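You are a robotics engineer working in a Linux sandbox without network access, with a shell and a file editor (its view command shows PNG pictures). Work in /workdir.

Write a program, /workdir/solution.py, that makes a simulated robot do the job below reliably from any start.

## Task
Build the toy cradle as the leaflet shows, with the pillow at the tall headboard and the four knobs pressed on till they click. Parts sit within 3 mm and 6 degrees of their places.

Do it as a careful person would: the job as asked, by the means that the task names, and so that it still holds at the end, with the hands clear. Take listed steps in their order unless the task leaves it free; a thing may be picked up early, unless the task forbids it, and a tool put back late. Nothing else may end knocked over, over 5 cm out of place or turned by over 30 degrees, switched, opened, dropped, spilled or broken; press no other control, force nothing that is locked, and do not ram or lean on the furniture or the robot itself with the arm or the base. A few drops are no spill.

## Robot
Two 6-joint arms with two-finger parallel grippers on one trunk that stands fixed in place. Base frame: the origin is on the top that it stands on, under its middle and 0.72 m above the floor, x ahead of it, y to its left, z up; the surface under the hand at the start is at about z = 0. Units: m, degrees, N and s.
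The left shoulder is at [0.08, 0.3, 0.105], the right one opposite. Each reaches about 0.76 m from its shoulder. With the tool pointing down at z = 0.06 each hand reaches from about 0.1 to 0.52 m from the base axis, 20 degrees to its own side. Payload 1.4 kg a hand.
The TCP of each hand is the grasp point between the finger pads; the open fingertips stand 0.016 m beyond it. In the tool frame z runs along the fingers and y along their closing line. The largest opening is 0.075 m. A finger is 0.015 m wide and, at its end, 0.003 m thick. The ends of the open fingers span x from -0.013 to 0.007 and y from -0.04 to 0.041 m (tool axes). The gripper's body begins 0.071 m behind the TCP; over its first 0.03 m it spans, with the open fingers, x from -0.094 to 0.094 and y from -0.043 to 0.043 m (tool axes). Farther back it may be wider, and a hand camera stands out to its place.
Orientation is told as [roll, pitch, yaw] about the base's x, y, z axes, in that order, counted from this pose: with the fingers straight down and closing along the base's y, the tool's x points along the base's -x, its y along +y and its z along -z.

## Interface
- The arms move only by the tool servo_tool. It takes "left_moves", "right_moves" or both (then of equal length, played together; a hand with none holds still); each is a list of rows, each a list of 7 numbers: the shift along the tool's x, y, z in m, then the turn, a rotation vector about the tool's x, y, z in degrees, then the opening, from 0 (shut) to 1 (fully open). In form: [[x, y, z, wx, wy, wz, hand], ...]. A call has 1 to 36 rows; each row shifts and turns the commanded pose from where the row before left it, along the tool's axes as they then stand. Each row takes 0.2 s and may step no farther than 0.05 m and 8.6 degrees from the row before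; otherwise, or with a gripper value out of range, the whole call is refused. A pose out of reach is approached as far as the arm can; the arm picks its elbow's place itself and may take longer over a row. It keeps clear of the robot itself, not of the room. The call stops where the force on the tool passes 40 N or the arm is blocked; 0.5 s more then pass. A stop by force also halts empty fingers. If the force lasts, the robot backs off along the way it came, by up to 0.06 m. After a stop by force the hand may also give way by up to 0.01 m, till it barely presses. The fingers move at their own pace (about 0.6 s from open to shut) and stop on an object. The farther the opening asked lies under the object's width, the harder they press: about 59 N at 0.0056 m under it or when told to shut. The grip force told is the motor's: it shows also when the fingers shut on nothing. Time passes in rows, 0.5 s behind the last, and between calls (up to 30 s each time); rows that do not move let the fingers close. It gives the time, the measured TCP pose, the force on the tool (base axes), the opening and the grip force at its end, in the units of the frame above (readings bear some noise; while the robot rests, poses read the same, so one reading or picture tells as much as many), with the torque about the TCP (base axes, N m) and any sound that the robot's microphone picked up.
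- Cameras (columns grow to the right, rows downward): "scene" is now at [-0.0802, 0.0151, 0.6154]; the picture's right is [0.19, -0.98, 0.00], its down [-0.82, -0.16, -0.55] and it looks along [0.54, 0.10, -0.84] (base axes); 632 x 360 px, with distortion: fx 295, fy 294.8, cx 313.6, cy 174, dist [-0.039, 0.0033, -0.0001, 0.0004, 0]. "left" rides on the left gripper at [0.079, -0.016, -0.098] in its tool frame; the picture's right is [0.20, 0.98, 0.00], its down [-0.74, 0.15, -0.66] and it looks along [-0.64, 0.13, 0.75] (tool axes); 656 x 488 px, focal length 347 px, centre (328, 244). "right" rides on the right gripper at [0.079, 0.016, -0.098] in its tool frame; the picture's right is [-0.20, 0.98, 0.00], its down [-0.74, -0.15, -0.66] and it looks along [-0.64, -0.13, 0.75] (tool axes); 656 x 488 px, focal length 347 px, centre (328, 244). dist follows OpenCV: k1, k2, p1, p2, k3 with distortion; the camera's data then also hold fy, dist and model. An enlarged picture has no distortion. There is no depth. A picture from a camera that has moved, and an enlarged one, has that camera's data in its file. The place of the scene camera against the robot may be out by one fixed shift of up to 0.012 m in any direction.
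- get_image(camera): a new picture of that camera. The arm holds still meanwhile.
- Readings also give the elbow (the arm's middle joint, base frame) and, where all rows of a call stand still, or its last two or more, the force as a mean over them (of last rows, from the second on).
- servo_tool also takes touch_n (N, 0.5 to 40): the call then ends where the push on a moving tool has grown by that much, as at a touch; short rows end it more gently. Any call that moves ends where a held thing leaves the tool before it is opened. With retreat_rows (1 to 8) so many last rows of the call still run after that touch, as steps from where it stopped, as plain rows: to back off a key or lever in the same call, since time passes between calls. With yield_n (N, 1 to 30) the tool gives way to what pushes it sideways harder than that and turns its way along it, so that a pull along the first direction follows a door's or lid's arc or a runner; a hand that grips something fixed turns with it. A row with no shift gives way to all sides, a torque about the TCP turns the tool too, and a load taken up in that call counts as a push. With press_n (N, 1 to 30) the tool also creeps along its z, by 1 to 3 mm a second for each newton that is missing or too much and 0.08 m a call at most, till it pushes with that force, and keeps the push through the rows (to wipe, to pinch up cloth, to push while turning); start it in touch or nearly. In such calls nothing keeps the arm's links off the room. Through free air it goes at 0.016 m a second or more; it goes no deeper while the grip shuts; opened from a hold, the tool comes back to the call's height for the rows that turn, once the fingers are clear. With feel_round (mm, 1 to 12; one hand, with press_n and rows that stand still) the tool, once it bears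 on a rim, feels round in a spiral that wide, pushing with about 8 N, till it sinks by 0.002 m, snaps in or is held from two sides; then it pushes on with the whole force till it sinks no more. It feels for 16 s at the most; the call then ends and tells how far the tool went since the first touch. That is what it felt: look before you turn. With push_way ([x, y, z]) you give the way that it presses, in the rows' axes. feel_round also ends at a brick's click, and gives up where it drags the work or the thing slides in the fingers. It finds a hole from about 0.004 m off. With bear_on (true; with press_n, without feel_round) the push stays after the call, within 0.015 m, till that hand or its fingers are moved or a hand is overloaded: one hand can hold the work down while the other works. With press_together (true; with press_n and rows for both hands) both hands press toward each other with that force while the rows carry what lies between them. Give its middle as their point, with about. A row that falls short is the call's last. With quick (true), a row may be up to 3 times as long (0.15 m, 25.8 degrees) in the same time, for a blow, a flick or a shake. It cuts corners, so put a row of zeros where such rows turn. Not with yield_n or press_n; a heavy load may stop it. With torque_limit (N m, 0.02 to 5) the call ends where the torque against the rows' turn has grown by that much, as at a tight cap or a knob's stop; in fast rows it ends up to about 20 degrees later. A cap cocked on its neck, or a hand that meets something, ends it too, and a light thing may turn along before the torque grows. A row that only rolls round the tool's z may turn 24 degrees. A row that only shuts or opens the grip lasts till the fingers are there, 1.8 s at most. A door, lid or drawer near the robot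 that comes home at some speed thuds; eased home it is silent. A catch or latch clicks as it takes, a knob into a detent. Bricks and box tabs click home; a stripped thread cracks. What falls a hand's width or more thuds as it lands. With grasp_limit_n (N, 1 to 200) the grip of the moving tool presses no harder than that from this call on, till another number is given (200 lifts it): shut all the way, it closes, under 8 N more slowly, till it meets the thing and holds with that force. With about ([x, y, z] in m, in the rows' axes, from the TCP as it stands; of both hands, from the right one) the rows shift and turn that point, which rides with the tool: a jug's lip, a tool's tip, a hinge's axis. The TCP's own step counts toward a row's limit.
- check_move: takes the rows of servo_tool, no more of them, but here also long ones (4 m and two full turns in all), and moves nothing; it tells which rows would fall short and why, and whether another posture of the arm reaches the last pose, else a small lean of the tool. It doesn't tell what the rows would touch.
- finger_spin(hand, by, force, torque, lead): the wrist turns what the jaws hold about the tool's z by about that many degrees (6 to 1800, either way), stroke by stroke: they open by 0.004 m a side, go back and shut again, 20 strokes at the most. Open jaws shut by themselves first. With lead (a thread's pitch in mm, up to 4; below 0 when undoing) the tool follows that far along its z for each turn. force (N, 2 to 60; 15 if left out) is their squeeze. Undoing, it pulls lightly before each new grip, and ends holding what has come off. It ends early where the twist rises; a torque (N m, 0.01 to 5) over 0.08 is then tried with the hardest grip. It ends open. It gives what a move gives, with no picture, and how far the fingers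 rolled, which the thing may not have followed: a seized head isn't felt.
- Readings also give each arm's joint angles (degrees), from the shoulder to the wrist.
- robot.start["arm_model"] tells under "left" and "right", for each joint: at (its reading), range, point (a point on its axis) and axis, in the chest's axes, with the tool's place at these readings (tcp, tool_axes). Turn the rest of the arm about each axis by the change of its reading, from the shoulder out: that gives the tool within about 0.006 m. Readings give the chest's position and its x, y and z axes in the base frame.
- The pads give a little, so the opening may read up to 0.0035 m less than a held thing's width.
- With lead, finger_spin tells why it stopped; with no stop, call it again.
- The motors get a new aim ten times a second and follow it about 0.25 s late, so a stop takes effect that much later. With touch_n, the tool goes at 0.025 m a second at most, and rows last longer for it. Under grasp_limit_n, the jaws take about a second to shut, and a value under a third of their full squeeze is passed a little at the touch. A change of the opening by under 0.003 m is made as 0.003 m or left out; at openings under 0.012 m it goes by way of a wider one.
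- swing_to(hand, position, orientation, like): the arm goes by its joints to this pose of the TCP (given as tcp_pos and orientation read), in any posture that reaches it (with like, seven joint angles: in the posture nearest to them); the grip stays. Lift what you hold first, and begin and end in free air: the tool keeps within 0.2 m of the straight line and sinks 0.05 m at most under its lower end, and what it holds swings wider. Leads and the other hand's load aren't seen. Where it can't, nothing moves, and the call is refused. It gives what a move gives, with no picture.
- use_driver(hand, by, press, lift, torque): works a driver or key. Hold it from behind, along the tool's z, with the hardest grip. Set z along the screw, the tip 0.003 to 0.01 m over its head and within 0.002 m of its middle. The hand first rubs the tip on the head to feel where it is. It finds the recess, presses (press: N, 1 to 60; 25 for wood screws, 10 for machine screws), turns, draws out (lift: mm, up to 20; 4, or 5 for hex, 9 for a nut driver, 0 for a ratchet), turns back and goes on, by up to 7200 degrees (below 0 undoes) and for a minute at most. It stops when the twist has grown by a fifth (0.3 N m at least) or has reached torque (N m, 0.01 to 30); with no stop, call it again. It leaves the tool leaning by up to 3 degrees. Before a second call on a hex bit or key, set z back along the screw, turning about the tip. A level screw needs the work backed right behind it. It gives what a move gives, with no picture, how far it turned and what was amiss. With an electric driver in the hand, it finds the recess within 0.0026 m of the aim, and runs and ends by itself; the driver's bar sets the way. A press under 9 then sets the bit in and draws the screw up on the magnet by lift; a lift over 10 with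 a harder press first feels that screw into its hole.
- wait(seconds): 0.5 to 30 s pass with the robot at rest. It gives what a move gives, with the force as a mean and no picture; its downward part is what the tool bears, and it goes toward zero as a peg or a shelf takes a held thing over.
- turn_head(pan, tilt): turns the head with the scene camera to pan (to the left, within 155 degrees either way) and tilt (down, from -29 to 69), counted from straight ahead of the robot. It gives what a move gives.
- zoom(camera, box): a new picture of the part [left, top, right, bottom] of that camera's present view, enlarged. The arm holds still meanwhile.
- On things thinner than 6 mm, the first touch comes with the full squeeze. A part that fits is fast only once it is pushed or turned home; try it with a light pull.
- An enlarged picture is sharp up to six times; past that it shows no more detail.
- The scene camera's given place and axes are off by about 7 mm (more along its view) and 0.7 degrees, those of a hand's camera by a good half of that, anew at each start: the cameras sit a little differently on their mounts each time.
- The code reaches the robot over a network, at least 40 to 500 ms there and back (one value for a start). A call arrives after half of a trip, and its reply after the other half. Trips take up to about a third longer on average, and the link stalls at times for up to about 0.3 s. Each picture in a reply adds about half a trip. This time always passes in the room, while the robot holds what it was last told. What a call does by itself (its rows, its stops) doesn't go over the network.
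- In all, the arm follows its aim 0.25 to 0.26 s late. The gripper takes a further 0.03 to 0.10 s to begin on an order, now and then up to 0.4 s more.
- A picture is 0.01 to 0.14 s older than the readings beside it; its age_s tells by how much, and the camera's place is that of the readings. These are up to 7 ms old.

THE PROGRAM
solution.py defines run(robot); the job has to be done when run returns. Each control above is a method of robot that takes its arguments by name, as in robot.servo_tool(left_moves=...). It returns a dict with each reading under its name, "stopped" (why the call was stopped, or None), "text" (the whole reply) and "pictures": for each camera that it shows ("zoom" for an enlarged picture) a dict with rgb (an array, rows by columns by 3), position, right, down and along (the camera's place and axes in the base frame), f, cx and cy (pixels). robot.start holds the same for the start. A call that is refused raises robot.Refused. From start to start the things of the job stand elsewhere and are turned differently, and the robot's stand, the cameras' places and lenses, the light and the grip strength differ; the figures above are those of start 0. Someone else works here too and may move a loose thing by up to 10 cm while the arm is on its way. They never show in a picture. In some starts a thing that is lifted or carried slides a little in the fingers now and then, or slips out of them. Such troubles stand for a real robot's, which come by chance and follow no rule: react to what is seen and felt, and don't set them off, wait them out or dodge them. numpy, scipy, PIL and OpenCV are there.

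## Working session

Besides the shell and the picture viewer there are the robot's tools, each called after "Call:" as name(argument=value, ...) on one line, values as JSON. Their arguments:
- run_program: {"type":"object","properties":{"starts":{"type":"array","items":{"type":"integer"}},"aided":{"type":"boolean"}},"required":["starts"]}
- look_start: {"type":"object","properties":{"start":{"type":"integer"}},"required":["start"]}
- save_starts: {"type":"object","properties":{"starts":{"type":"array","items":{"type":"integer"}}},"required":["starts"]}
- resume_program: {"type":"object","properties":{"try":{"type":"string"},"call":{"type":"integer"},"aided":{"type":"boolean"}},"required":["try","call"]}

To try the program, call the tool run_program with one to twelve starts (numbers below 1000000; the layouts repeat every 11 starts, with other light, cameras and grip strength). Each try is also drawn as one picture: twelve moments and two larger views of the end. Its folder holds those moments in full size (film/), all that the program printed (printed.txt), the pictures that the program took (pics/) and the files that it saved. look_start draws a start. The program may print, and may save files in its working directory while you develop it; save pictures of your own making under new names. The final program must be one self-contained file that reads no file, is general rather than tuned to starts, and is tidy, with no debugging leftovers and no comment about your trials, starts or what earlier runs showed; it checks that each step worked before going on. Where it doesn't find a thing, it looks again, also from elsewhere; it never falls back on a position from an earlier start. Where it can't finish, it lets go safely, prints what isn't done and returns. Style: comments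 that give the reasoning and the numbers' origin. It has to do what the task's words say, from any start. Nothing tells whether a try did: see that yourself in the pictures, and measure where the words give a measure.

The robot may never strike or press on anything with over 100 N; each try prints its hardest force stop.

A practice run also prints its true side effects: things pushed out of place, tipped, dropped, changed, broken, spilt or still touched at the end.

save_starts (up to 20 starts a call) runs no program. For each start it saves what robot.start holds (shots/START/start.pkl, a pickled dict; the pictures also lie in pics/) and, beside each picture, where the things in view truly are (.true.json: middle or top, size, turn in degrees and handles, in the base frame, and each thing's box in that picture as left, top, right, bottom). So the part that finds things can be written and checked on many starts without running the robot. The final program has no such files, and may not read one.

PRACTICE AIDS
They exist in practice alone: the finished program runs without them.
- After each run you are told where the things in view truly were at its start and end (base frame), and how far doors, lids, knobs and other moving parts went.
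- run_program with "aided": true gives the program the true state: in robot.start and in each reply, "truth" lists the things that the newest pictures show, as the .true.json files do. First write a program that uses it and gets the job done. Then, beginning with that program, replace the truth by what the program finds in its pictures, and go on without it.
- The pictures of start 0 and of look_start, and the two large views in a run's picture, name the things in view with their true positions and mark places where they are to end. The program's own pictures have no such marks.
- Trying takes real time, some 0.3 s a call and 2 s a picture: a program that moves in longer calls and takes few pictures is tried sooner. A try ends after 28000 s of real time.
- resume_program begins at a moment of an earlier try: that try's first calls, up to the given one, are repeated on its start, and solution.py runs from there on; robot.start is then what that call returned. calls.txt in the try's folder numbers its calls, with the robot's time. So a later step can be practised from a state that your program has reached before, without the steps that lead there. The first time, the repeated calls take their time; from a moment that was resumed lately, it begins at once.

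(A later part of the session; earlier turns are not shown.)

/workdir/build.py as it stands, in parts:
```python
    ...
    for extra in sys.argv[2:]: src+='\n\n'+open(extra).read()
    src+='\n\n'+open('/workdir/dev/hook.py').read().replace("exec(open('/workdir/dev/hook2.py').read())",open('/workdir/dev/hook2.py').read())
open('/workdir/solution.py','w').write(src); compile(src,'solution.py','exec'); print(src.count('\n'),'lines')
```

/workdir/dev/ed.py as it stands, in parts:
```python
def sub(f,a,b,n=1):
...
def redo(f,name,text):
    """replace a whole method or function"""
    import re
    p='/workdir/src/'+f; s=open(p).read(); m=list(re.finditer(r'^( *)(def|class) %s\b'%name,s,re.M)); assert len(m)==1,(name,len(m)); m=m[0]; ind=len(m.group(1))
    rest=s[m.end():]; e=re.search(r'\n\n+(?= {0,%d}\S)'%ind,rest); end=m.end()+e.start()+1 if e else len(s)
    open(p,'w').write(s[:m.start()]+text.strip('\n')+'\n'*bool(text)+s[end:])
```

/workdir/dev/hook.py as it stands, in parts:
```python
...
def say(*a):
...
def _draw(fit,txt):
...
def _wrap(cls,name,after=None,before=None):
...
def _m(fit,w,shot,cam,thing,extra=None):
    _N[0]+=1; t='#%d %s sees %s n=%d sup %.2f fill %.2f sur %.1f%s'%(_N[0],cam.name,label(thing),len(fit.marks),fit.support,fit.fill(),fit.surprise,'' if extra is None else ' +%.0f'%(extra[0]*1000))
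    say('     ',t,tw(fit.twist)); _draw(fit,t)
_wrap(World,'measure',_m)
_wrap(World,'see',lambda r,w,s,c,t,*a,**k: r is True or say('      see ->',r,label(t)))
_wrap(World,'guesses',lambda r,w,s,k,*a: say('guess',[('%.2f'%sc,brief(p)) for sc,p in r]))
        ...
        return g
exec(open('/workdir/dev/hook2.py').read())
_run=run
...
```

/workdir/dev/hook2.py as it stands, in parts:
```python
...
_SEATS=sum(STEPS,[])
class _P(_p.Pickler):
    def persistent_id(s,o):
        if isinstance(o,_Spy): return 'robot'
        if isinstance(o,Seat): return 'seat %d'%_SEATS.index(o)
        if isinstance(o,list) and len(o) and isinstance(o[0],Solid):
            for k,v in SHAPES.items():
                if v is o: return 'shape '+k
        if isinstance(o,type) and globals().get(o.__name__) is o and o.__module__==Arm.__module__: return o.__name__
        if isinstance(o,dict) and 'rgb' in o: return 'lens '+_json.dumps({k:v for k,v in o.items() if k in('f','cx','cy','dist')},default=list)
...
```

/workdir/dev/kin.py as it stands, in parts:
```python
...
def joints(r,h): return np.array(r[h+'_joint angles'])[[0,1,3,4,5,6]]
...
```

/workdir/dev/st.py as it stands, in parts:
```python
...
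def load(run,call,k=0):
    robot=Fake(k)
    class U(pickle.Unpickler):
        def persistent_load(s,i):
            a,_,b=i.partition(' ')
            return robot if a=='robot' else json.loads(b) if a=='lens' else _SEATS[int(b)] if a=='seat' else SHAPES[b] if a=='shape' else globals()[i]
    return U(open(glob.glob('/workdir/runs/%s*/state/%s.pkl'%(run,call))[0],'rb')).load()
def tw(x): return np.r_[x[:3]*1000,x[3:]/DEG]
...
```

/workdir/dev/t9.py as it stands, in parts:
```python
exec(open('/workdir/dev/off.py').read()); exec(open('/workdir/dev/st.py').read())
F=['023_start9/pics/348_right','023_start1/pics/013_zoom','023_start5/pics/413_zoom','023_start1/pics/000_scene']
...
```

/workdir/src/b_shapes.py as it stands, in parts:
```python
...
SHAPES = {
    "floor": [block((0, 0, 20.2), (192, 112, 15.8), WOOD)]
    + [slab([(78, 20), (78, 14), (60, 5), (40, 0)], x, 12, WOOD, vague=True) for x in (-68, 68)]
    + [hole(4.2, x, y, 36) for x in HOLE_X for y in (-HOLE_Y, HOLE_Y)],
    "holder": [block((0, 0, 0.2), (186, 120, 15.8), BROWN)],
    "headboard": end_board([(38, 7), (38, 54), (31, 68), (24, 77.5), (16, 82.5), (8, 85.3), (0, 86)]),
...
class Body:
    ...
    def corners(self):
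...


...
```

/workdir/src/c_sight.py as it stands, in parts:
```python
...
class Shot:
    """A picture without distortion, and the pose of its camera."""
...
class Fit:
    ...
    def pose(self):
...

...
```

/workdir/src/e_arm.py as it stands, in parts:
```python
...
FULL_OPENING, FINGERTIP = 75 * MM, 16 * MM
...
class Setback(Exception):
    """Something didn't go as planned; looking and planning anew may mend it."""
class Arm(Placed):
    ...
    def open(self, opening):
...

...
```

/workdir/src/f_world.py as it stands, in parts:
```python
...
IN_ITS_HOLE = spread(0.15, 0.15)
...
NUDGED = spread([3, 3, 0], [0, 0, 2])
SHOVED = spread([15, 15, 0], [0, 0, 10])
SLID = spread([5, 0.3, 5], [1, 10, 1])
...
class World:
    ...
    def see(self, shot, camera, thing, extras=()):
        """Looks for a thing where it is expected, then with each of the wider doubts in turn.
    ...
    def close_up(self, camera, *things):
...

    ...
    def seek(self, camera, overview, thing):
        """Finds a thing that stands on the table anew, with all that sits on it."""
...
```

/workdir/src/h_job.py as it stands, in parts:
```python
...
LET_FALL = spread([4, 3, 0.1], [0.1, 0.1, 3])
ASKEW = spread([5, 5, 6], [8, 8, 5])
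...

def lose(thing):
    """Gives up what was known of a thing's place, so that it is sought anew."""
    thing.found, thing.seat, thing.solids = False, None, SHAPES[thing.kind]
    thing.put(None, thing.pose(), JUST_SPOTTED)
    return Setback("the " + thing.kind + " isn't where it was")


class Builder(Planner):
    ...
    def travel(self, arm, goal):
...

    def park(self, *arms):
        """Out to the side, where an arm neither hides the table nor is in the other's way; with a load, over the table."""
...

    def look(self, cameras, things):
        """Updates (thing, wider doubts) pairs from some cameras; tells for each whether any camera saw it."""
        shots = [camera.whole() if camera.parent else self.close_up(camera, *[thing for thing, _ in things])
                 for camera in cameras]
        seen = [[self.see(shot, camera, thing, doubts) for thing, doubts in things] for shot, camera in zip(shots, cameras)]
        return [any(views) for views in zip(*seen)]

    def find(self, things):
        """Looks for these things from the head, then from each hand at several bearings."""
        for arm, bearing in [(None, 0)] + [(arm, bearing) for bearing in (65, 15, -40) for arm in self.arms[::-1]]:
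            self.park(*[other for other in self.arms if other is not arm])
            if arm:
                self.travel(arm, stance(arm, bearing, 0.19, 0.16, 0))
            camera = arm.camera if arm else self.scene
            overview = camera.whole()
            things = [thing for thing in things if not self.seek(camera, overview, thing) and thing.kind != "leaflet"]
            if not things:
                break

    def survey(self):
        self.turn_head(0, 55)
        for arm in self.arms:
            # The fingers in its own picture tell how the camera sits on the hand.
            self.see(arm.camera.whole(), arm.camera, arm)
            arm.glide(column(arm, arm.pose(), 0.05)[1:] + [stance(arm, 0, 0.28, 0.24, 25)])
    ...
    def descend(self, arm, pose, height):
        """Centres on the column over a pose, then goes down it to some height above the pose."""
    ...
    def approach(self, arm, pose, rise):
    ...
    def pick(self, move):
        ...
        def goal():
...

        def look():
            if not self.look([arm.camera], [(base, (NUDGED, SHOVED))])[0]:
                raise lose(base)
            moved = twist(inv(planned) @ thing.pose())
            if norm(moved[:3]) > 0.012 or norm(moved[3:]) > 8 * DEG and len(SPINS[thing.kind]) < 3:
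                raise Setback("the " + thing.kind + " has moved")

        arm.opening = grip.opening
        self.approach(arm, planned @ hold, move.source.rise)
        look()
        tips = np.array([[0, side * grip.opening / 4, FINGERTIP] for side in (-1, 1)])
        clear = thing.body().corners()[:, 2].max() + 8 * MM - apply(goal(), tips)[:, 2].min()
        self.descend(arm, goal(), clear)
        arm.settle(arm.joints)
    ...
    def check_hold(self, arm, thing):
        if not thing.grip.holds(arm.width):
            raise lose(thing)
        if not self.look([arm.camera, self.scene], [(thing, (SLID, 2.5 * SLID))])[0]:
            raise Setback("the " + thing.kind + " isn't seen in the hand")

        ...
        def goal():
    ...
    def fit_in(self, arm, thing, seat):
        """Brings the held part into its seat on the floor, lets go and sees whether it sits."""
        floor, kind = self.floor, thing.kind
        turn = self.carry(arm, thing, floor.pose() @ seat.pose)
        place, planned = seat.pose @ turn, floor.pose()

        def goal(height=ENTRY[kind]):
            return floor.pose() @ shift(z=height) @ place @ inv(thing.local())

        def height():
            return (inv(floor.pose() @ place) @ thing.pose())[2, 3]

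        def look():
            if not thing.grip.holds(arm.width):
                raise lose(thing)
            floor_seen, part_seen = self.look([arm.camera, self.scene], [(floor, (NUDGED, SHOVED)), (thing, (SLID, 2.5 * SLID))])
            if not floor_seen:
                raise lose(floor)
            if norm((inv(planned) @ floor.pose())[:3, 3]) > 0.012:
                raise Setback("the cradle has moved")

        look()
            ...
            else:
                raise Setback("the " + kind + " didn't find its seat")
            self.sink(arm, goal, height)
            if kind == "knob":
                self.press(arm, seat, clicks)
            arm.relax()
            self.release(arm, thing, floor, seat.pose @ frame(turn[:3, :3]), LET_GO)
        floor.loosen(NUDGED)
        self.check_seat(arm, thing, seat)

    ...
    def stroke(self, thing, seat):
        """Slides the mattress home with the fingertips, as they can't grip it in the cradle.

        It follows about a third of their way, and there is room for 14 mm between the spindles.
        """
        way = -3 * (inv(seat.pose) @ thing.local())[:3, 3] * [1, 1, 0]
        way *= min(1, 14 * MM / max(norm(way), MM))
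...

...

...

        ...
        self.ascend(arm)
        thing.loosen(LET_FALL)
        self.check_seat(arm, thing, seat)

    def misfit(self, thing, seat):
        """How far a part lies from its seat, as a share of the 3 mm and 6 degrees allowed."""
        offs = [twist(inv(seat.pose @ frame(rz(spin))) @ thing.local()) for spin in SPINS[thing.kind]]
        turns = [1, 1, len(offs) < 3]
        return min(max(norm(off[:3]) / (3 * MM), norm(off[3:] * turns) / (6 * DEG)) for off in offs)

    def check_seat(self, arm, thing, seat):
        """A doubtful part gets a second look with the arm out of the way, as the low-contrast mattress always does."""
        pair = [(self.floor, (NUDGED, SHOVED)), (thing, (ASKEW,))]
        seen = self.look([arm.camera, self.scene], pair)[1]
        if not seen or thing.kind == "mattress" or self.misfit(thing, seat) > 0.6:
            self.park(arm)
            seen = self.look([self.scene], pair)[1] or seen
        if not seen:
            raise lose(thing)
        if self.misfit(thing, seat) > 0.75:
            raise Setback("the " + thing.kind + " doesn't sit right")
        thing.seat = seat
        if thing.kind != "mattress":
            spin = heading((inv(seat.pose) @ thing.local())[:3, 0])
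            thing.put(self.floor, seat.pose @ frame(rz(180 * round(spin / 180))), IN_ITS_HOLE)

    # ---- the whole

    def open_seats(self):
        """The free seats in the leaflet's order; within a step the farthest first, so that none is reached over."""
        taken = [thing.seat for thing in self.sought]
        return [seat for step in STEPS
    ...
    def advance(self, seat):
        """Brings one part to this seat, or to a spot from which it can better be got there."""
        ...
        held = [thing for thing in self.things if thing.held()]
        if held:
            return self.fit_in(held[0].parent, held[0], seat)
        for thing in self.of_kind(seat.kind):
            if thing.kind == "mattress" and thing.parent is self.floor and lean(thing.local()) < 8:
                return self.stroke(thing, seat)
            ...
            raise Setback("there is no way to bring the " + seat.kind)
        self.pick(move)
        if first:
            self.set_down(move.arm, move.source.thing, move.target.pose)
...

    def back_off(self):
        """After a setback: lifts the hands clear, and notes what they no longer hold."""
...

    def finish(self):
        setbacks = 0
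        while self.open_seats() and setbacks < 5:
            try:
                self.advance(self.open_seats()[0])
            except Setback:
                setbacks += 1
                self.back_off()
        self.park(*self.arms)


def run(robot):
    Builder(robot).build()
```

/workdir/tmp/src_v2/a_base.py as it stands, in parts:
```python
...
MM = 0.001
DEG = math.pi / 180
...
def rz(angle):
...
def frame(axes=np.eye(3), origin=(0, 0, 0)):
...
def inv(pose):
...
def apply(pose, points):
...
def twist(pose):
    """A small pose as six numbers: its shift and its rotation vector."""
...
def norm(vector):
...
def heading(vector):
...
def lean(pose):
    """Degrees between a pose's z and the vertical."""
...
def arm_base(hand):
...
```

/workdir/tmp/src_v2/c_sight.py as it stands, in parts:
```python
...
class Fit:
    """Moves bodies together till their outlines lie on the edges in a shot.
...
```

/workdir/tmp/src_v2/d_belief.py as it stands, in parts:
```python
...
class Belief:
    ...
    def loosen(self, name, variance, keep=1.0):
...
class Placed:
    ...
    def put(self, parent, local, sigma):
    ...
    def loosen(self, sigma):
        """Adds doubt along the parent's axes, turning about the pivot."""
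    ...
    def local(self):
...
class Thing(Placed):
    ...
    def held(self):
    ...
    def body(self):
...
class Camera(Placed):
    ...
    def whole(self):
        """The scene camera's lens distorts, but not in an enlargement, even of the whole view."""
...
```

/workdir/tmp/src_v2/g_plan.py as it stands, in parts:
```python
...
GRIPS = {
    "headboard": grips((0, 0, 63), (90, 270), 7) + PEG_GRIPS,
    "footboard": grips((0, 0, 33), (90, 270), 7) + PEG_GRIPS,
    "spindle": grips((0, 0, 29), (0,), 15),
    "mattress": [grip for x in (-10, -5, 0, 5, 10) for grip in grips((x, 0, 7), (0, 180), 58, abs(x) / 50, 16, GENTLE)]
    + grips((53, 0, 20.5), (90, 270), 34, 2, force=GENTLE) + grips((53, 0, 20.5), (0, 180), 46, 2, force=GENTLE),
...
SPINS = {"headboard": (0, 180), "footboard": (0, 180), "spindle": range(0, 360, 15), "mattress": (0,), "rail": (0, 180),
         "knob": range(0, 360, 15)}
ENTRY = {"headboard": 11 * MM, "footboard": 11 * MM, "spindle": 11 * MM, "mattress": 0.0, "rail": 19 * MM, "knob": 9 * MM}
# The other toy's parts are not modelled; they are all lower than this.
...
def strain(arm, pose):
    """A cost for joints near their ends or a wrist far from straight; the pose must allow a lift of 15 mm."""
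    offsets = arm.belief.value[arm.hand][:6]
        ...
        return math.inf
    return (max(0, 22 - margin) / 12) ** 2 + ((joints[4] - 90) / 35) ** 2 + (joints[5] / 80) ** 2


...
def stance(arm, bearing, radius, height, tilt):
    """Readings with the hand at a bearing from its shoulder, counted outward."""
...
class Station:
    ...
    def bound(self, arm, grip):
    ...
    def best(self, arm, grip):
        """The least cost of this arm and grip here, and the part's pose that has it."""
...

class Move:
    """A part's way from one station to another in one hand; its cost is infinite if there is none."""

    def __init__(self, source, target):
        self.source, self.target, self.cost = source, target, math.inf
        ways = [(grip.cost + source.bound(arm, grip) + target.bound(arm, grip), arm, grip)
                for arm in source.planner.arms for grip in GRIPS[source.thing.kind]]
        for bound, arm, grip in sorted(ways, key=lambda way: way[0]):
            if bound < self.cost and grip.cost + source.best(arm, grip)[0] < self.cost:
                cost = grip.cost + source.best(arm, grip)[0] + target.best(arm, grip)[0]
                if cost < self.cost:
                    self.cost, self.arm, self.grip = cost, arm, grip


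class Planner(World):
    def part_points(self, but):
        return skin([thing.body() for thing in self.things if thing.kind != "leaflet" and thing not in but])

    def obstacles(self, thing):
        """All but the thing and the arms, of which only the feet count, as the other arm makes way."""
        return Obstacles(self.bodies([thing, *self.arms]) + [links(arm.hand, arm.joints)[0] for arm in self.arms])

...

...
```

```bash
cd /workdir && sed -i "s/r'^( \*)(def|class)/r'^( {0,4})(def|class)/" dev/ed.py && python3 - <<'E'
exec(open('dev/ed.py').read())
redo('h_job.py','look','''
    def look(self, cameras, things):
        """Updates (thing, wider doubts) pairs from some cameras, the nearest first; gives each one's best match.

        Once a thing has matched well, a poorer view is no reason to doubt its place.
        """
        matches = [None] * len(things)
        for camera in cameras:
            shot = camera.whole() if camera.parent else self.close_up(camera, *[thing for thing, _ in things])
            for k, (thing, doubts) in enumerate(things):
                match = self.see(shot, camera, thing, doubts if (matches[k] or 0) < 0.85 else ())
                matches[k] = matches[k] if match is None else max(match, matches[k] or 0)
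        return matches
''')
redo('h_job.py','find','''
    def find(self, things):
        """Looks for these things from the head, then also from each hand at several bearings."""
        for arm, bearing in [(None, 0)] + [(arm, bearing) for bearing in (65, 15, -40) for arm in self.arms[::-1]]:
            self.park(*[other for other in self.arms if other is not arm])
            if arm:
                self.travel(arm, stance(arm, bearing, 0.19, 0.16, 0))
            for camera in [self.scene] + ([arm.camera] if arm else []):
                overview = camera.whole()
                # Known things in view show how far the camera is off, so that none is taken for a new one.
                for known in self.things:
                    if known.parent is None and known.kind != "leaflet":
                        self.see(overview, camera, known)
                things = [thing for thing in things if not self.seek(camera, overview, thing) and thing.kind != "leaflet"]
                if not things:
                    return
''')
sub('h_job.py','''        def look():
            if not self.look([arm.camera], [(base, (NUDGED, SHOVED))])[0]:
                raise lose(base)
            moved = twist(inv(planned) @ thing.pose())
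            if norm(moved[:3]) > 0.012 or norm(moved[3:]) > 8 * DEG and len(SPINS[thing.kind]) < 3:
                raise Setback("the " + thing.kind + " has moved")

        arm.opening = grip.opening
        self.approach(arm, planned @ hold, move.source.rise)
        look()
        tips = np.array([[0, side * grip.opening / 4, FINGERTIP] for side in (-1, 1)])
        clear = thing.body().corners()[:, 2].max() + 8 * MM - apply(goal(), tips)[:, 2].min()
''','''        def look(needed=True):
            seen = self.look([arm.camera], [(base, (NUDGED, SHOVED))])[0]
            if needed and not seen:
                raise lose(base)
            if differs(thing, planned, thing.pose(), 12, 8):
                raise Setback("the " + thing.kind + " has moved")
            return seen

        tips = np.array([[0, side * grip.opening / 4, FINGERTIP] for side in (-1, 1)])
        clear = thing.body().corners()[:, 2].max() + 8 * MM - apply(goal(), tips)[:, 2].min()
        arm.opening = grip.opening
        self.approach(arm, planned @ hold, move.source.rise)
        # From high up, a part may lie at the picture's edge.
        if not look(needed=False):
            self.descend(arm, goal(), (move.source.rise + clear) / 2)
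            look()
''')
sub('h_job.py','''def lose(thing):''','''def differs(thing, before, now, mm, degrees):
    """Whether two poses of a thing lie farther apart than this; a turned part may spin as it likes."""
    change = twist(inv(before) @ now)
    return norm(change[:3]) > mm * MM or norm(change[3:] * [1, 1, thing.kind not in TURNED]) > degrees * DEG


def lose(thing):''')
sub('g_plan.py','''ENTRY = {''','''TURNED = ("spindle", "knob")
ENTRY = {''')
sub('h_job.py','''        place, planned = seat.pose @ turn, floor.pose()
''','''        place, planned, held = seat.pose @ turn, floor.pose(), thing.local()
''')
sub('h_job.py','''            if norm((inv(planned) @ floor.pose())[:3, 3]) > 0.012:
                raise Setback("the cradle has moved")
''','''            if differs(floor, planned, floor.pose(), 12, 6):
                raise Setback("the cradle has moved")
            # The way down was only checked for the part as it was held then.
            if part_seen == 0 or differs(thing, held, thing.local(), 5, 4):
                raise Setback("the " + kind + " has slid in the fingers")
''')
sub('h_job.py',"[(thing, (SLID, 2.5 * SLID))])[0]:\n            raise Setback(\"the \" + thing.kind + \" isn't seen","[(thing, (SLID, 2.5 * SLID, 4 * SLID))])[0]:\n            raise Setback(\"the \" + thing.kind + \" isn't seen")
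sub('h_job.py',"turns = [1, 1, len(offs) < 3]","turns = [1, 1, thing.kind not in TURNED]")
sub('h_job.py','''        thing.loosen(LET_FALL)
        self.check_seat''','''        thing.put(self.floor, seat.pose, LET_FALL)
        self.check_seat''')
redo('h_job.py','check_seat','''
    def check_seat(self, arm, thing, seat):
        """A doubtful part gets a second look with the arm out of the way.

        So does the mattress, whose shaded sides would let it pass for askew; that is tried only if it isn't seen flat.
        """
        floor, mattress = (self.floor, (NUDGED, SHOVED)), thing.kind == "mattress"
        pair = [floor, (thing, () if mattress else (ASKEW,))]
        seen = self.look([arm.camera, self.scene], pair)[1]
        if not seen or mattress or self.misfit(thing, seat) > 0.6:
            self.park(arm)
            seen = self.look([self.scene], pair)[1] or self.look([self.scene], [floor, (thing, (ASKEW, 2 * ASKEW))])[1] or seen
        if not seen:
            raise lose(thing)
        if self.misfit(thing, seat) > 0.75:
            raise Setback("the " + thing.kind + " doesn't sit right")
        thing.seat = seat
        if not mattress:
            spin = heading((inv(seat.pose) @ thing.local())[:3, 0])
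            thing.put(self.floor, seat.pose @ frame(rz(180 * round(spin / 180))), IN_ITS_HOLE)
''')
sub('h_job.py','''        if held:
            return self.fit_in''','''        if held:
            self.check_hold(held[0].parent, held[0])
            return self.fit_in''')
sub('h_job.py',"thing.parent is self.floor and lean(thing.local()) < 8:","thing.parent is self.floor:")
sub('h_job.py','''        self.pick(move)
        if first:''','''        # Should this go wrong, another way gets its turn.
        self.tried.append((move.arm, move.grip))
        self.pick(move)
        if first:''')
redo('g_plan.py','Move','''
class Move:
    """A part's way from one station to another in one hand; its cost is infinite if there is none."""

    def __init__(self, source, target):
        self.source, self.target, self.cost, planner = source, target, math.inf, source.planner
        ways = [(grip.cost + 0.5 * planner.tried.count((arm, grip)), arm, grip)
                for arm in planner.arms for grip in GRIPS[source.thing.kind]]
        bounds = [cost + source.bound(arm, grip) + target.bound(arm, grip) for cost, arm, grip in ways]
        for k in np.argsort(bounds):
            cost, arm, grip = ways[k]
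            if bounds[k] < self.cost and cost + source.best(arm, grip)[0] < self.cost:
                cost += source.best(arm, grip)[0] + target.best(arm, grip)[0]
                if cost < self.cost:
                    self.cost, self.arm, self.grip = cost, arm, grip
''')
sub('g_plan.py','''class Planner(World):
''','''class Planner(World):
    def __init__(self, robot):
        super().__init__(robot)
        self.tried = []

''')
sub('g_plan.py','''    """A cost for joints near their ends or a wrist far from straight; the pose must allow a lift of 15 mm."""''','''    """A cost for joints near their ends, a wrist far from straight and a long reach, where the arm settles poorly.

    The pose must allow a lift of 15 mm.
    """''')
sub('g_plan.py','''    return (max(0, 22 - margin) / 12) ** 2 + ((joints[4] - 90) / 35) ** 2 + (joints[5] / 80) ** 2''','''    reach = norm(pose[:2, 3] - arm_base(arm.hand)[:2])
    return (max(0, 22 - margin) / 12) ** 2 + ((joints[4] - 90) / 35) ** 2 + (joints[5] / 80) ** 2 + (max(0, reach - 0.38) / 0.2) ** 2''')
redo('h_job.py','finish','''
    def finish(self):
        while self.open_seats():
            self.tried = []
            for _ in range(8):
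                try:
                    seats = self.open_seats()
                    self.advance(seats[0])
                    if self.open_seats() != seats:
                        break
                except Setback:
                    try:
                        self.back_off()
                    except Setback:
                        pass
            else:
                break
        self.park(*self.arms)
''')
# hook: keep the inputs of each fit
s=open('dev/hook.py').read()
s=s.replace("say('     ',t,tw(fit.twist)); _draw(fit,t)","say('     ',t,tw(fit.twist)); _draw(fit,t); _keep(fit,t)")
s=s.replace("r is True or say(","r or say(")
s=s.replace("_wrap(World,'measure',_m)","""import zlib as _z
_wrap(Shot,'__init__',lambda r,s,p,pose: setattr(s,'crc',_z.crc32(np.ascontiguousarray(p['rgb']).tobytes())))
def _keep(fit,t):
    s=fit.shot; _P(open('fits/%03d.pkl'%_N[0],'wb')).dump(dict(t=t,crc=s.crc,f=s.f,middle=s.middle,pose=s.pose,bodies=fit.bodies,others=fit.others,anchor=fit.anchor,prior=fit.prior,twist=fit.twist))
_wrap(World,'measure',_m)""")
open('dev/hook.py','w').write(s)
s=open('dev/hook2.py').read()
s=s.replace("        if isinstance(o,list) and len(o)","        if isinstance(o,Solid) and id(o) in _SOL: return 'solid '+_SOL[id(o)]\n        if isinstance(o,Grip) and id(o) in _GR: return 'grip '+_GR[id(o)]\n        if isinstance(o,list) and len(o)")
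s=s.replace("class _P(","_SOL={id(s):'%s:%d'%(k,i) for k,v in SHAPES.items() for i,s in enumerate(v)}\n_GR={}\nclass _P(")
s=s.replace("            return robot if a=='robot'","            if a=='solid': return SHAPES[b.split(':')[0]][int(b.split(':')[1])]\n            return robot if a=='robot'")
open('dev/hook2.py','w').write(s)
s=open('dev/st.py').read()
s=s.replace("            return robot if a=='robot'","            if a=='solid': return SHAPES[b.split(':')[0]][int(b.split(':')[1])]\n            return robot if a=='robot'")
s=s.replace("    return U(open(glob.glob('/workdir/runs/%s*/state/%s.pkl'%(run,call))[0],'rb')).load()","    return U(open(call if run is None else glob.glob('/workdir/runs/%s*/state/%s.pkl'%(run,call))[0],'rb')).load()")
s+='''
import zlib,os
_CRC={}
def picture(run,crc):
    d='/workdir/runs/'+run
    if run not in _CRC:
        if not os.path.exists(d+'/crc.json'): json.dump({zlib.crc32(np.ascontiguousarray(cv2.imread(f)[:,:,::-1]).tobytes()):f for f in glob.glob(d+'/pics/*.png')},open(d+'/crc.json','w'))
        _CRC[run]=json.load(open(d+'/crc.json'))
    return cv2.imread(_CRC[run][str(crc)])[:,:,::-1].copy()
def refit(run,n,prior=None):
    d=load(None,'/workdir/runs/%s/fits/%03d.pkl'%(run,n)); m=d['middle']+.5
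    s=Shot(dict(rgb=picture(run,d['crc']),f=d['f'],cx=m[0],cy=m[1]),d['pose'])
    return Fit(s,d['bodies'],d['others'],d['anchor'],d['prior'] if prior is None else prior),d
'''
open('dev/st.py','w').write(s)
E
python3 build.py dev; cat dev/t_seek.py
```

```text
1859 lines
exec(open('/workdir/dev/off.py').read())
_g=World.guesses
def gg(w,*a):
    G[:]=_g(w,*a); return G
G=[]; World.guesses=gg
for k in range(11):
    w,o=world(k); T=truth(k); w.close_up=lambda *a:o; line=[]; L=[]
    for kind in ['floor','leaflet','leaflet','holder','mattress','rail']:
        t=w.add(kind)
        if kind=='holder':
            for n,x,y in IN_HOLDER: w.add(n,t,shift(x*MM,y*MM,0.016),IN_ITS_HOLE)
        r=w.seek(w.scene,o,t)
        tr=[p for n,p in T if n==kind]
        if kind=='leaflet': line.append(str(r)); continue
        q=min(tr,key=lambda q:norm(G[0][1][:2,3]-q[:2,3]))
        line.append('%s %.2f %.2f d%.0f a%.0f %s e%.0f'%(kind[0],G[0][0],G[1][0],1000*norm(G[0][1][:2,3]-q[:2,3]),heading((inv(q)@G[0][1])[:3,0]),r,1000*norm(t.pose()[:2,3]-q[:2,3])))
    print(k,' | '.join(line))
```

```bash
cd /workdir && python3 dev/t_seek.py 2>&1 | cut -c1-200
```

```text
0 f 0.79 0.67 d13 a1 True e10 | True | True | h 0.78 0.51 d10 a1 True e8 | m 0.87 0.70 d13 a-1 True e12 | r 1.16 1.16 d10 a2 True e10
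1 f 0.91 0.63 d4 a0 True e4 | True | True | h 0.84 0.53 d6 a2 True e6 | m 0.87 0.69 d14 a1 True e13 | r 1.08 0.91 d11 a-1 True e9
2 f 0.94 0.65 d4 a0 True e4 | True | True | h 0.68 0.50 d6 a3 True e8 | m 0.79 0.58 d13 a-1 True e11 | r 1.08 1.05 d6 a180 True e7
3 f 0.87 0.63 d20 a-177 True e18 | True | True | h 0.72 0.49 d22 a3 True e19 | m 0.96 0.68 d24 a3 True e21 | r 1.13 1.07 d20 a-180 True e20
4 f 0.84 0.65 d9 a0 True e8 | True | True | h 0.73 0.50 d6 a3 True e5 | m 1.00 0.72 d7 a-0 True e8 | r 1.14 1.10 d8 a-179 True e8
5 f 0.84 0.62 d11 a0 True e8 | True | True | h 0.82 0.50 d14 a-0 True e14 | m 0.79 0.66 d16 a-3 True e16 | r 1.16 1.08 d14 a0 True e14
6 f 0.81 0.60 d9 a180 True e10 | True | True | h 0.72 0.52 d8 a-2 True e9 | m 0.92 0.69 d15 a2 True e14 | r 1.14 1.05 d11 a179 True e10
7 f 0.92 0.64 d4 a1 True e4 | True | True | h 0.85 0.50 d3 a3 True e3 | m 0.82 0.66 d5 a4 True e4 | r 1.05 0.99 d3 a179 True e2
8 f 0.86 0.61 d11 a-2 True e11 | True | True | h 0.73 0.45 d18 a2 True e17 | m 0.95 0.69 d16 a2 False e33 | r 1.13 0.97 d12 a2 True e11
9 f 0.91 0.64 d8 a3 True e6 | True | True | h 0.75 0.50 d10 a2 True e12 | m 0.90 0.66 d10 a2 True e7 | r 1.15 1.03 d9 a0 True e10
10 f 0.93 0.65 d5 a176 True e6 | True | True | h 0.73 0.52 d7 a-4 True e5 | m 0.97 0.72 d11 a-4 True e10 | r 1.17 1.14 d7 a178 True e6
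```

Call:
run_program(starts=[20,16,14,15], aided=true)

```text
start 20: the program ran to its end; ended at 1219 s after 438 calls; force stops 0; side effects: none; picture: runs/026_start20/film.png
truly, at the start (base frame, m): cradle floor middle [0.334, 0.077, 0.018], turned 171.0 degrees; headboard middle [0.305, 0.368, 0.054], turned -86.0 degrees; footboard middle [0.308, 0.318, 0.053], turned -86.0 degrees; spindle middle [0.281, 0.266, 0.048], turned -86.0 degrees; spindle middle [0.341, 0.27, 0.048], turned -86.0 degrees; spindle middle [0.285, 0.22, 0.048], turned -86.0 degrees; spindle middle [0.344, 0.224, 0.048], turned -86.0 degrees; cradle mattress middle [0.602, -0.307, 0.013], turned -98.0 degrees; cradle rail middle [0.203, -0.214, 0.005], turned 72.0 degrees; cradle rail middle [0.368, -0.158, 0.005], turned -90.0 degrees; cradle knob middle [0.422, -0.211, 0.012], turned -32.0 degrees; cradle knob middle [0.513, -0.22, 0.012], turned 172.0 degrees; cradle knob middle [0.331, -0.364, 0.012], turned 137.0 degrees; cradle knob middle [0.399, -0.312, 0.012], turned 42.0 degrees; peg holder middle [0.309, 0.297, 0.008], turned -86.0 degrees; soother middle [0.438, 0.44, 0.015], turned -90.0 degrees
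truly, at the end (base frame, m): cradle floor middle [0.333, 0.077, 0.018], turned 171.0 degrees; headboard middle [0.25, 0.09, 0.074], turned 171.0 degrees; footboard middle [0.416, 0.065, 0.073], turned 171.0 degrees; spindle middle [0.368, 0.118, 0.068], turned -114.0 degrees; spindle middle [0.354, 0.029, 0.068], turned -143.0 degrees; spindle middle [0.313, 0.126, 0.068], turned -99.0 degrees; spindle middle [0.299, 0.037, 0.068], turned -128.0 degrees; cradle mattress middle [0.334, 0.076, 0.049], turned -9.0 degrees; cradle rail middle [0.203, -0.214, 0.005], turned 72.0 degrees; cradle rail middle [0.368, -0.158, 0.005], turned -90.0 degrees; cradle knob middle [0.422, -0.211, 0.012], turned -32.0 degrees; cradle knob middle [0.513, -0.22, 0.012], turned 172.0 degrees; cradle knob middle [0.331, -0.364, 0.012], turned 137.0 degrees; cradle knob middle [0.399, -0.312, 0.012], turned 42.0 degrees; right doll leg middle [0.27, 0.505, 0.016], turned -90.0 degrees; left doll leg middle [0.346, 0.505, 0.016], turned -90.0 degrees

start 16: the program ran to its end; ended at 1510 s after 605 calls; force stops 0; side effects: none; picture: runs/026_start16/film.png
truly, at the start (base frame, m): cradle floor middle [0.397, -0.28, 0.018], turned 0.0 degrees; headboard middle [0.299, 0.153, 0.054], turned -126.0 degrees; footboard middle [0.27, 0.112, 0.053], turned -126.0 degrees; spindle middle [0.216, 0.089, 0.048], turned -126.0 degrees; spindle middle [0.265, 0.054, 0.048], turned -126.0 degrees; spindle middle [0.19, 0.052, 0.048], turned -126.0 degrees; spindle middle [0.238, 0.017, 0.048], turned -126.0 degrees; cradle mattress middle [0.472, -0.543, 0.013], turned -21.0 degrees; cradle rail middle [0.316, -0.064, 0.005], turned 168.0 degrees; cradle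 rail middle [0.218, -0.304, 0.005], turned -70.0 degrees; cradle knob middle [0.359, -0.409, 0.012], turned 109.0 degrees; cradle knob middle [0.26, -0.464, 0.012], turned -87.0 degrees; cradle knob middle [0.341, -0.498, 0.012], turned 76.0 degrees; voice drum middle [0.438, 0.285, 0.025], turned -90.0 degrees; steel weight middle [0.438, 0.33, 0.025], turned -90.0 degrees; left doll leg middle [0.346, 0.305, 0.016], turned -90.0 degrees
truly, at the end (base frame, m): cradle floor middle [0.397, -0.28, 0.018], turned 0.0 degrees; headboard middle [0.313, -0.28, 0.074], turned 180.0 degrees; footboard middle [0.481, -0.28, 0.073], turned 180.0 degrees; spindle middle [0.369, -0.235, 0.068], turned -180.0 degrees; spindle middle [0.425, -0.235, 0.068], turned 180.0 degrees; spindle middle [0.369, -0.325, 0.068], turned 165.0 degrees; spindle middle [0.425, -0.325, 0.068], turned -178.0 degrees; cradle mattress middle [0.397, -0.28, 0.049], turned 0.0 degrees; cradle rail middle [0.397, -0.325, 0.107], turned -180.0 degrees; cradle rail middle [0.397, -0.235, 0.107], turned 0.0 degrees; cradle knob middle [0.313, -0.325, 0.124], turned 110.0 degrees; cradle knob middle [0.481, -0.235, 0.124], turned -27.0 degrees; cradle knob middle [0.481, -0.325, 0.124], turned 107.0 degrees; cradle knob middle [0.313, -0.235, 0.124], turned 148.0 degrees; doll head middle [0.278, 0.725, 0.03], turned -90.0 degrees; doll back middle [0.278, 0.825, 0.012], turned -90.0 degrees

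start 14: the program ran to its end; ended at 1873 s after 703 calls; force stops 0; side effects: none; picture: runs/026_start14/film.png
truly, at the start (base frame, m): cradle floor middle [0.26, 0.126, 0.018], turned -165.0 degrees; headboard middle [0.315, 0.417, 0.054], turned -111.0 degrees; footboard middle [0.297, 0.371, 0.053], turned -111.0 degrees; spindle middle [0.251, 0.335, 0.048], turned -111.0 degrees; spindle middle [0.307, 0.313, 0.048], turned -111.0 degrees; spindle middle [0.235, 0.292, 0.048], turned -111.0 degrees; spindle middle [0.291, 0.27, 0.048], turned -111.0 degrees; cradle mattress middle [0.528, -0.276, 0.013], turned -57.0 degrees; cradle rail middle [0.191, -0.129, 0.005], turned -114.0 degrees; cradle rail middle [0.453, -0.087, 0.005], turned -116.0 degrees; cradle knob middle [0.337, -0.108, 0.012], turned 158.0 degrees; cradle knob middle [0.336, -0.224, 0.012], turned -38.0 degrees; cradle knob middle [0.365, -0.164, 0.012], turned -60.0 degrees; cradle knob middle [0.292, -0.276, 0.012], turned 29.0 degrees; peg holder middle [0.29, 0.351, 0.008], turned -111.0 degrees; soother middle [0.438, 0.49, 0.015], turned -90.0 degrees
truly, at the end (base frame, m): cradle floor middle [0.26, 0.126, 0.018], turned -166.0 degrees; headboard middle [0.178, 0.106, 0.074], turned -165.0 degrees; footboard middle [0.341, 0.148, 0.073], turned -165.0 degrees; spindle middle [0.221, 0.163, 0.068], turned -166.0 degrees; spindle middle [0.298, 0.09, 0.068], turned -166.0 degrees; spindle middle [0.276, 0.177, 0.068], turned -136.0 degrees; cradle mattress middle [0.259, 0.125, 0.049], turned 15.0 degrees; cradle rail middle [0.248, 0.17, 0.107], turned 14.0 degrees; cradle rail middle [0.271, 0.083, 0.107], turned -166.0 degrees; cradle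 knob middle [0.33, 0.191, 0.124], turned -157.0 degrees; cradle knob middle [0.352, 0.104, 0.124], turned 5.0 degrees; cradle knob middle [0.167, 0.149, 0.124], turned -17.0 degrees; cradle knob middle [0.19, 0.062, 0.124], turned 103.0 degrees; right doll leg middle [0.27, 0.555, 0.016], turned -90.0 degrees; left doll leg middle [0.346, 0.555, 0.016], turned -90.0 degrees

start 15: the program ran to its end; ended at 1589 s after 601 calls; force stops 0; side effects: none; picture: runs/026_start15/film.png
truly, at the start (base frame, m): cradle floor middle [0.361, 0.079, 0.018], turned 6.0 degrees; headboard middle [0.365, 0.357, 0.054], turned -111.0 degrees; footboard middle [0.348, 0.311, 0.053], turned -111.0 degrees; spindle middle [0.302, 0.275, 0.048], turned -111.0 degrees; spindle middle [0.358, 0.253, 0.048], turned -111.0 degrees; spindle middle [0.285, 0.232, 0.048], turned -111.0 degrees; spindle middle [0.341, 0.21, 0.048], turned -111.0 degrees; cradle mattress middle [0.507, -0.267, 0.013], turned -6.0 degrees; cradle rail middle [0.188, 0.197, 0.005], turned 86.0 degrees; cradle rail middle [0.2, -0.13, 0.005], turned -31.0 degrees; cradle knob middle [0.338, -0.135, 0.012], turned -52.0 degrees; cradle knob middle [0.319, -0.177, 0.012], turned 21.0 degrees; cradle knob middle [0.386, -0.255, 0.012], turned 111.0 degrees; cradle knob middle [0.242, -0.3, 0.012], turned 84.0 degrees; peg holder middle [0.34, 0.291, 0.008], turned -111.0 degrees; soother middle [0.388, 0.49, 0.015], turned -90.0 degrees
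truly, at the end (base frame, m): cradle floor middle [0.361, 0.079, 0.018], turned 6.0 degrees; headboard middle [0.277, 0.07, 0.074], turned -174.0 degrees; footboard middle [0.444, 0.088, 0.073], turned -174.0 degrees; spindle middle [0.384, 0.127, 0.068], turned -129.0 degrees; spindle middle [0.328, 0.121, 0.068], turned -144.0 degrees; cradle mattress middle [0.36, 0.078, 0.049], turned 6.0 degrees; cradle rail middle [0.366, 0.034, 0.107], turned -174.0 degrees; cradle rail middle [0.356, 0.124, 0.107], turned 6.0 degrees; cradle knob middle [0.439, 0.133, 0.124], turned -15.0 degrees; cradle knob middle [0.449, 0.043, 0.124], turned 43.0 degrees; cradle knob middle [0.273, 0.115, 0.124], turned 164.0 degrees; cradle knob middle [0.282, 0.026, 0.124], turned -179.0 degrees; right doll leg middle [0.22, 0.555, 0.016], turned -90.0 degrees; left doll leg middle [0.296, 0.555, 0.016], turned -90.0 degrees; steel weight middle [0.388, 0.62, 0.025], turned -90.0 degrees; steel weight middle [0.388, 0.58, 0.025], turned -90.0 degrees
```

```bash
cd /workdir && ./sm 026
```

```text
== 026_start14 hfssssmrrkkkk worst misfit 0.71 snaps 4 ['703 END clock 1873.4 cpu 60']
    395 !! check_seat Setback the rail doesn't sit right  < FIT rail [ 0.
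== 026_start15 hfssssmrrkkkk worst misfit 0.71 snaps 4 ['601 END clock 1588.6 cpu 52']
== 026_start16 hfssssmrrkkkk worst misfit 0.60 snaps 4 ['605 END clock 1510.0 cpu 54']
    35 !! grasp Setback the fingers didn't close on the headboard  < PICK headboard right cost
    58 !! fit_in Setback the headboard has slid in the fingers  < FIT headboard [84. 0.
== 026_start20 hfssss worst misfit 0.09 snaps 0 ['438 END clock 1219.1 cpu 56']
    280 SETDOWN mattress (262.0 -39.0 0.0 yaw 150.0 lean 0.0) < SETDOWN mattress (262.0 -39.0
    287 !! home_in Setback the mattress isn't seen in the hand  < SETDOWN mattress (262.0 -39.0
    304 !! home_in Setback the mattress has slid in the fingers  < FIT mattress [ 0.
    333 !! check_seat Setback the mattress doesn't sit right  < FIT mattress [ 0.
    353 !! check_seat Setback the mattress doesn't sit right  < FIT mattress [ 0.
    371 !! check_seat Setback the mattress doesn't sit right  < FIT mattress [ 0.
    392 !! check_seat Setback the mattress doesn't sit right  < FIT mattress [ 0.
    415 !! check_seat Setback the mattress doesn't sit right  < FIT mattress [ 0.
    436 !! check_seat Setback the mattress doesn't sit right  < FIT mattress [ 0.
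```

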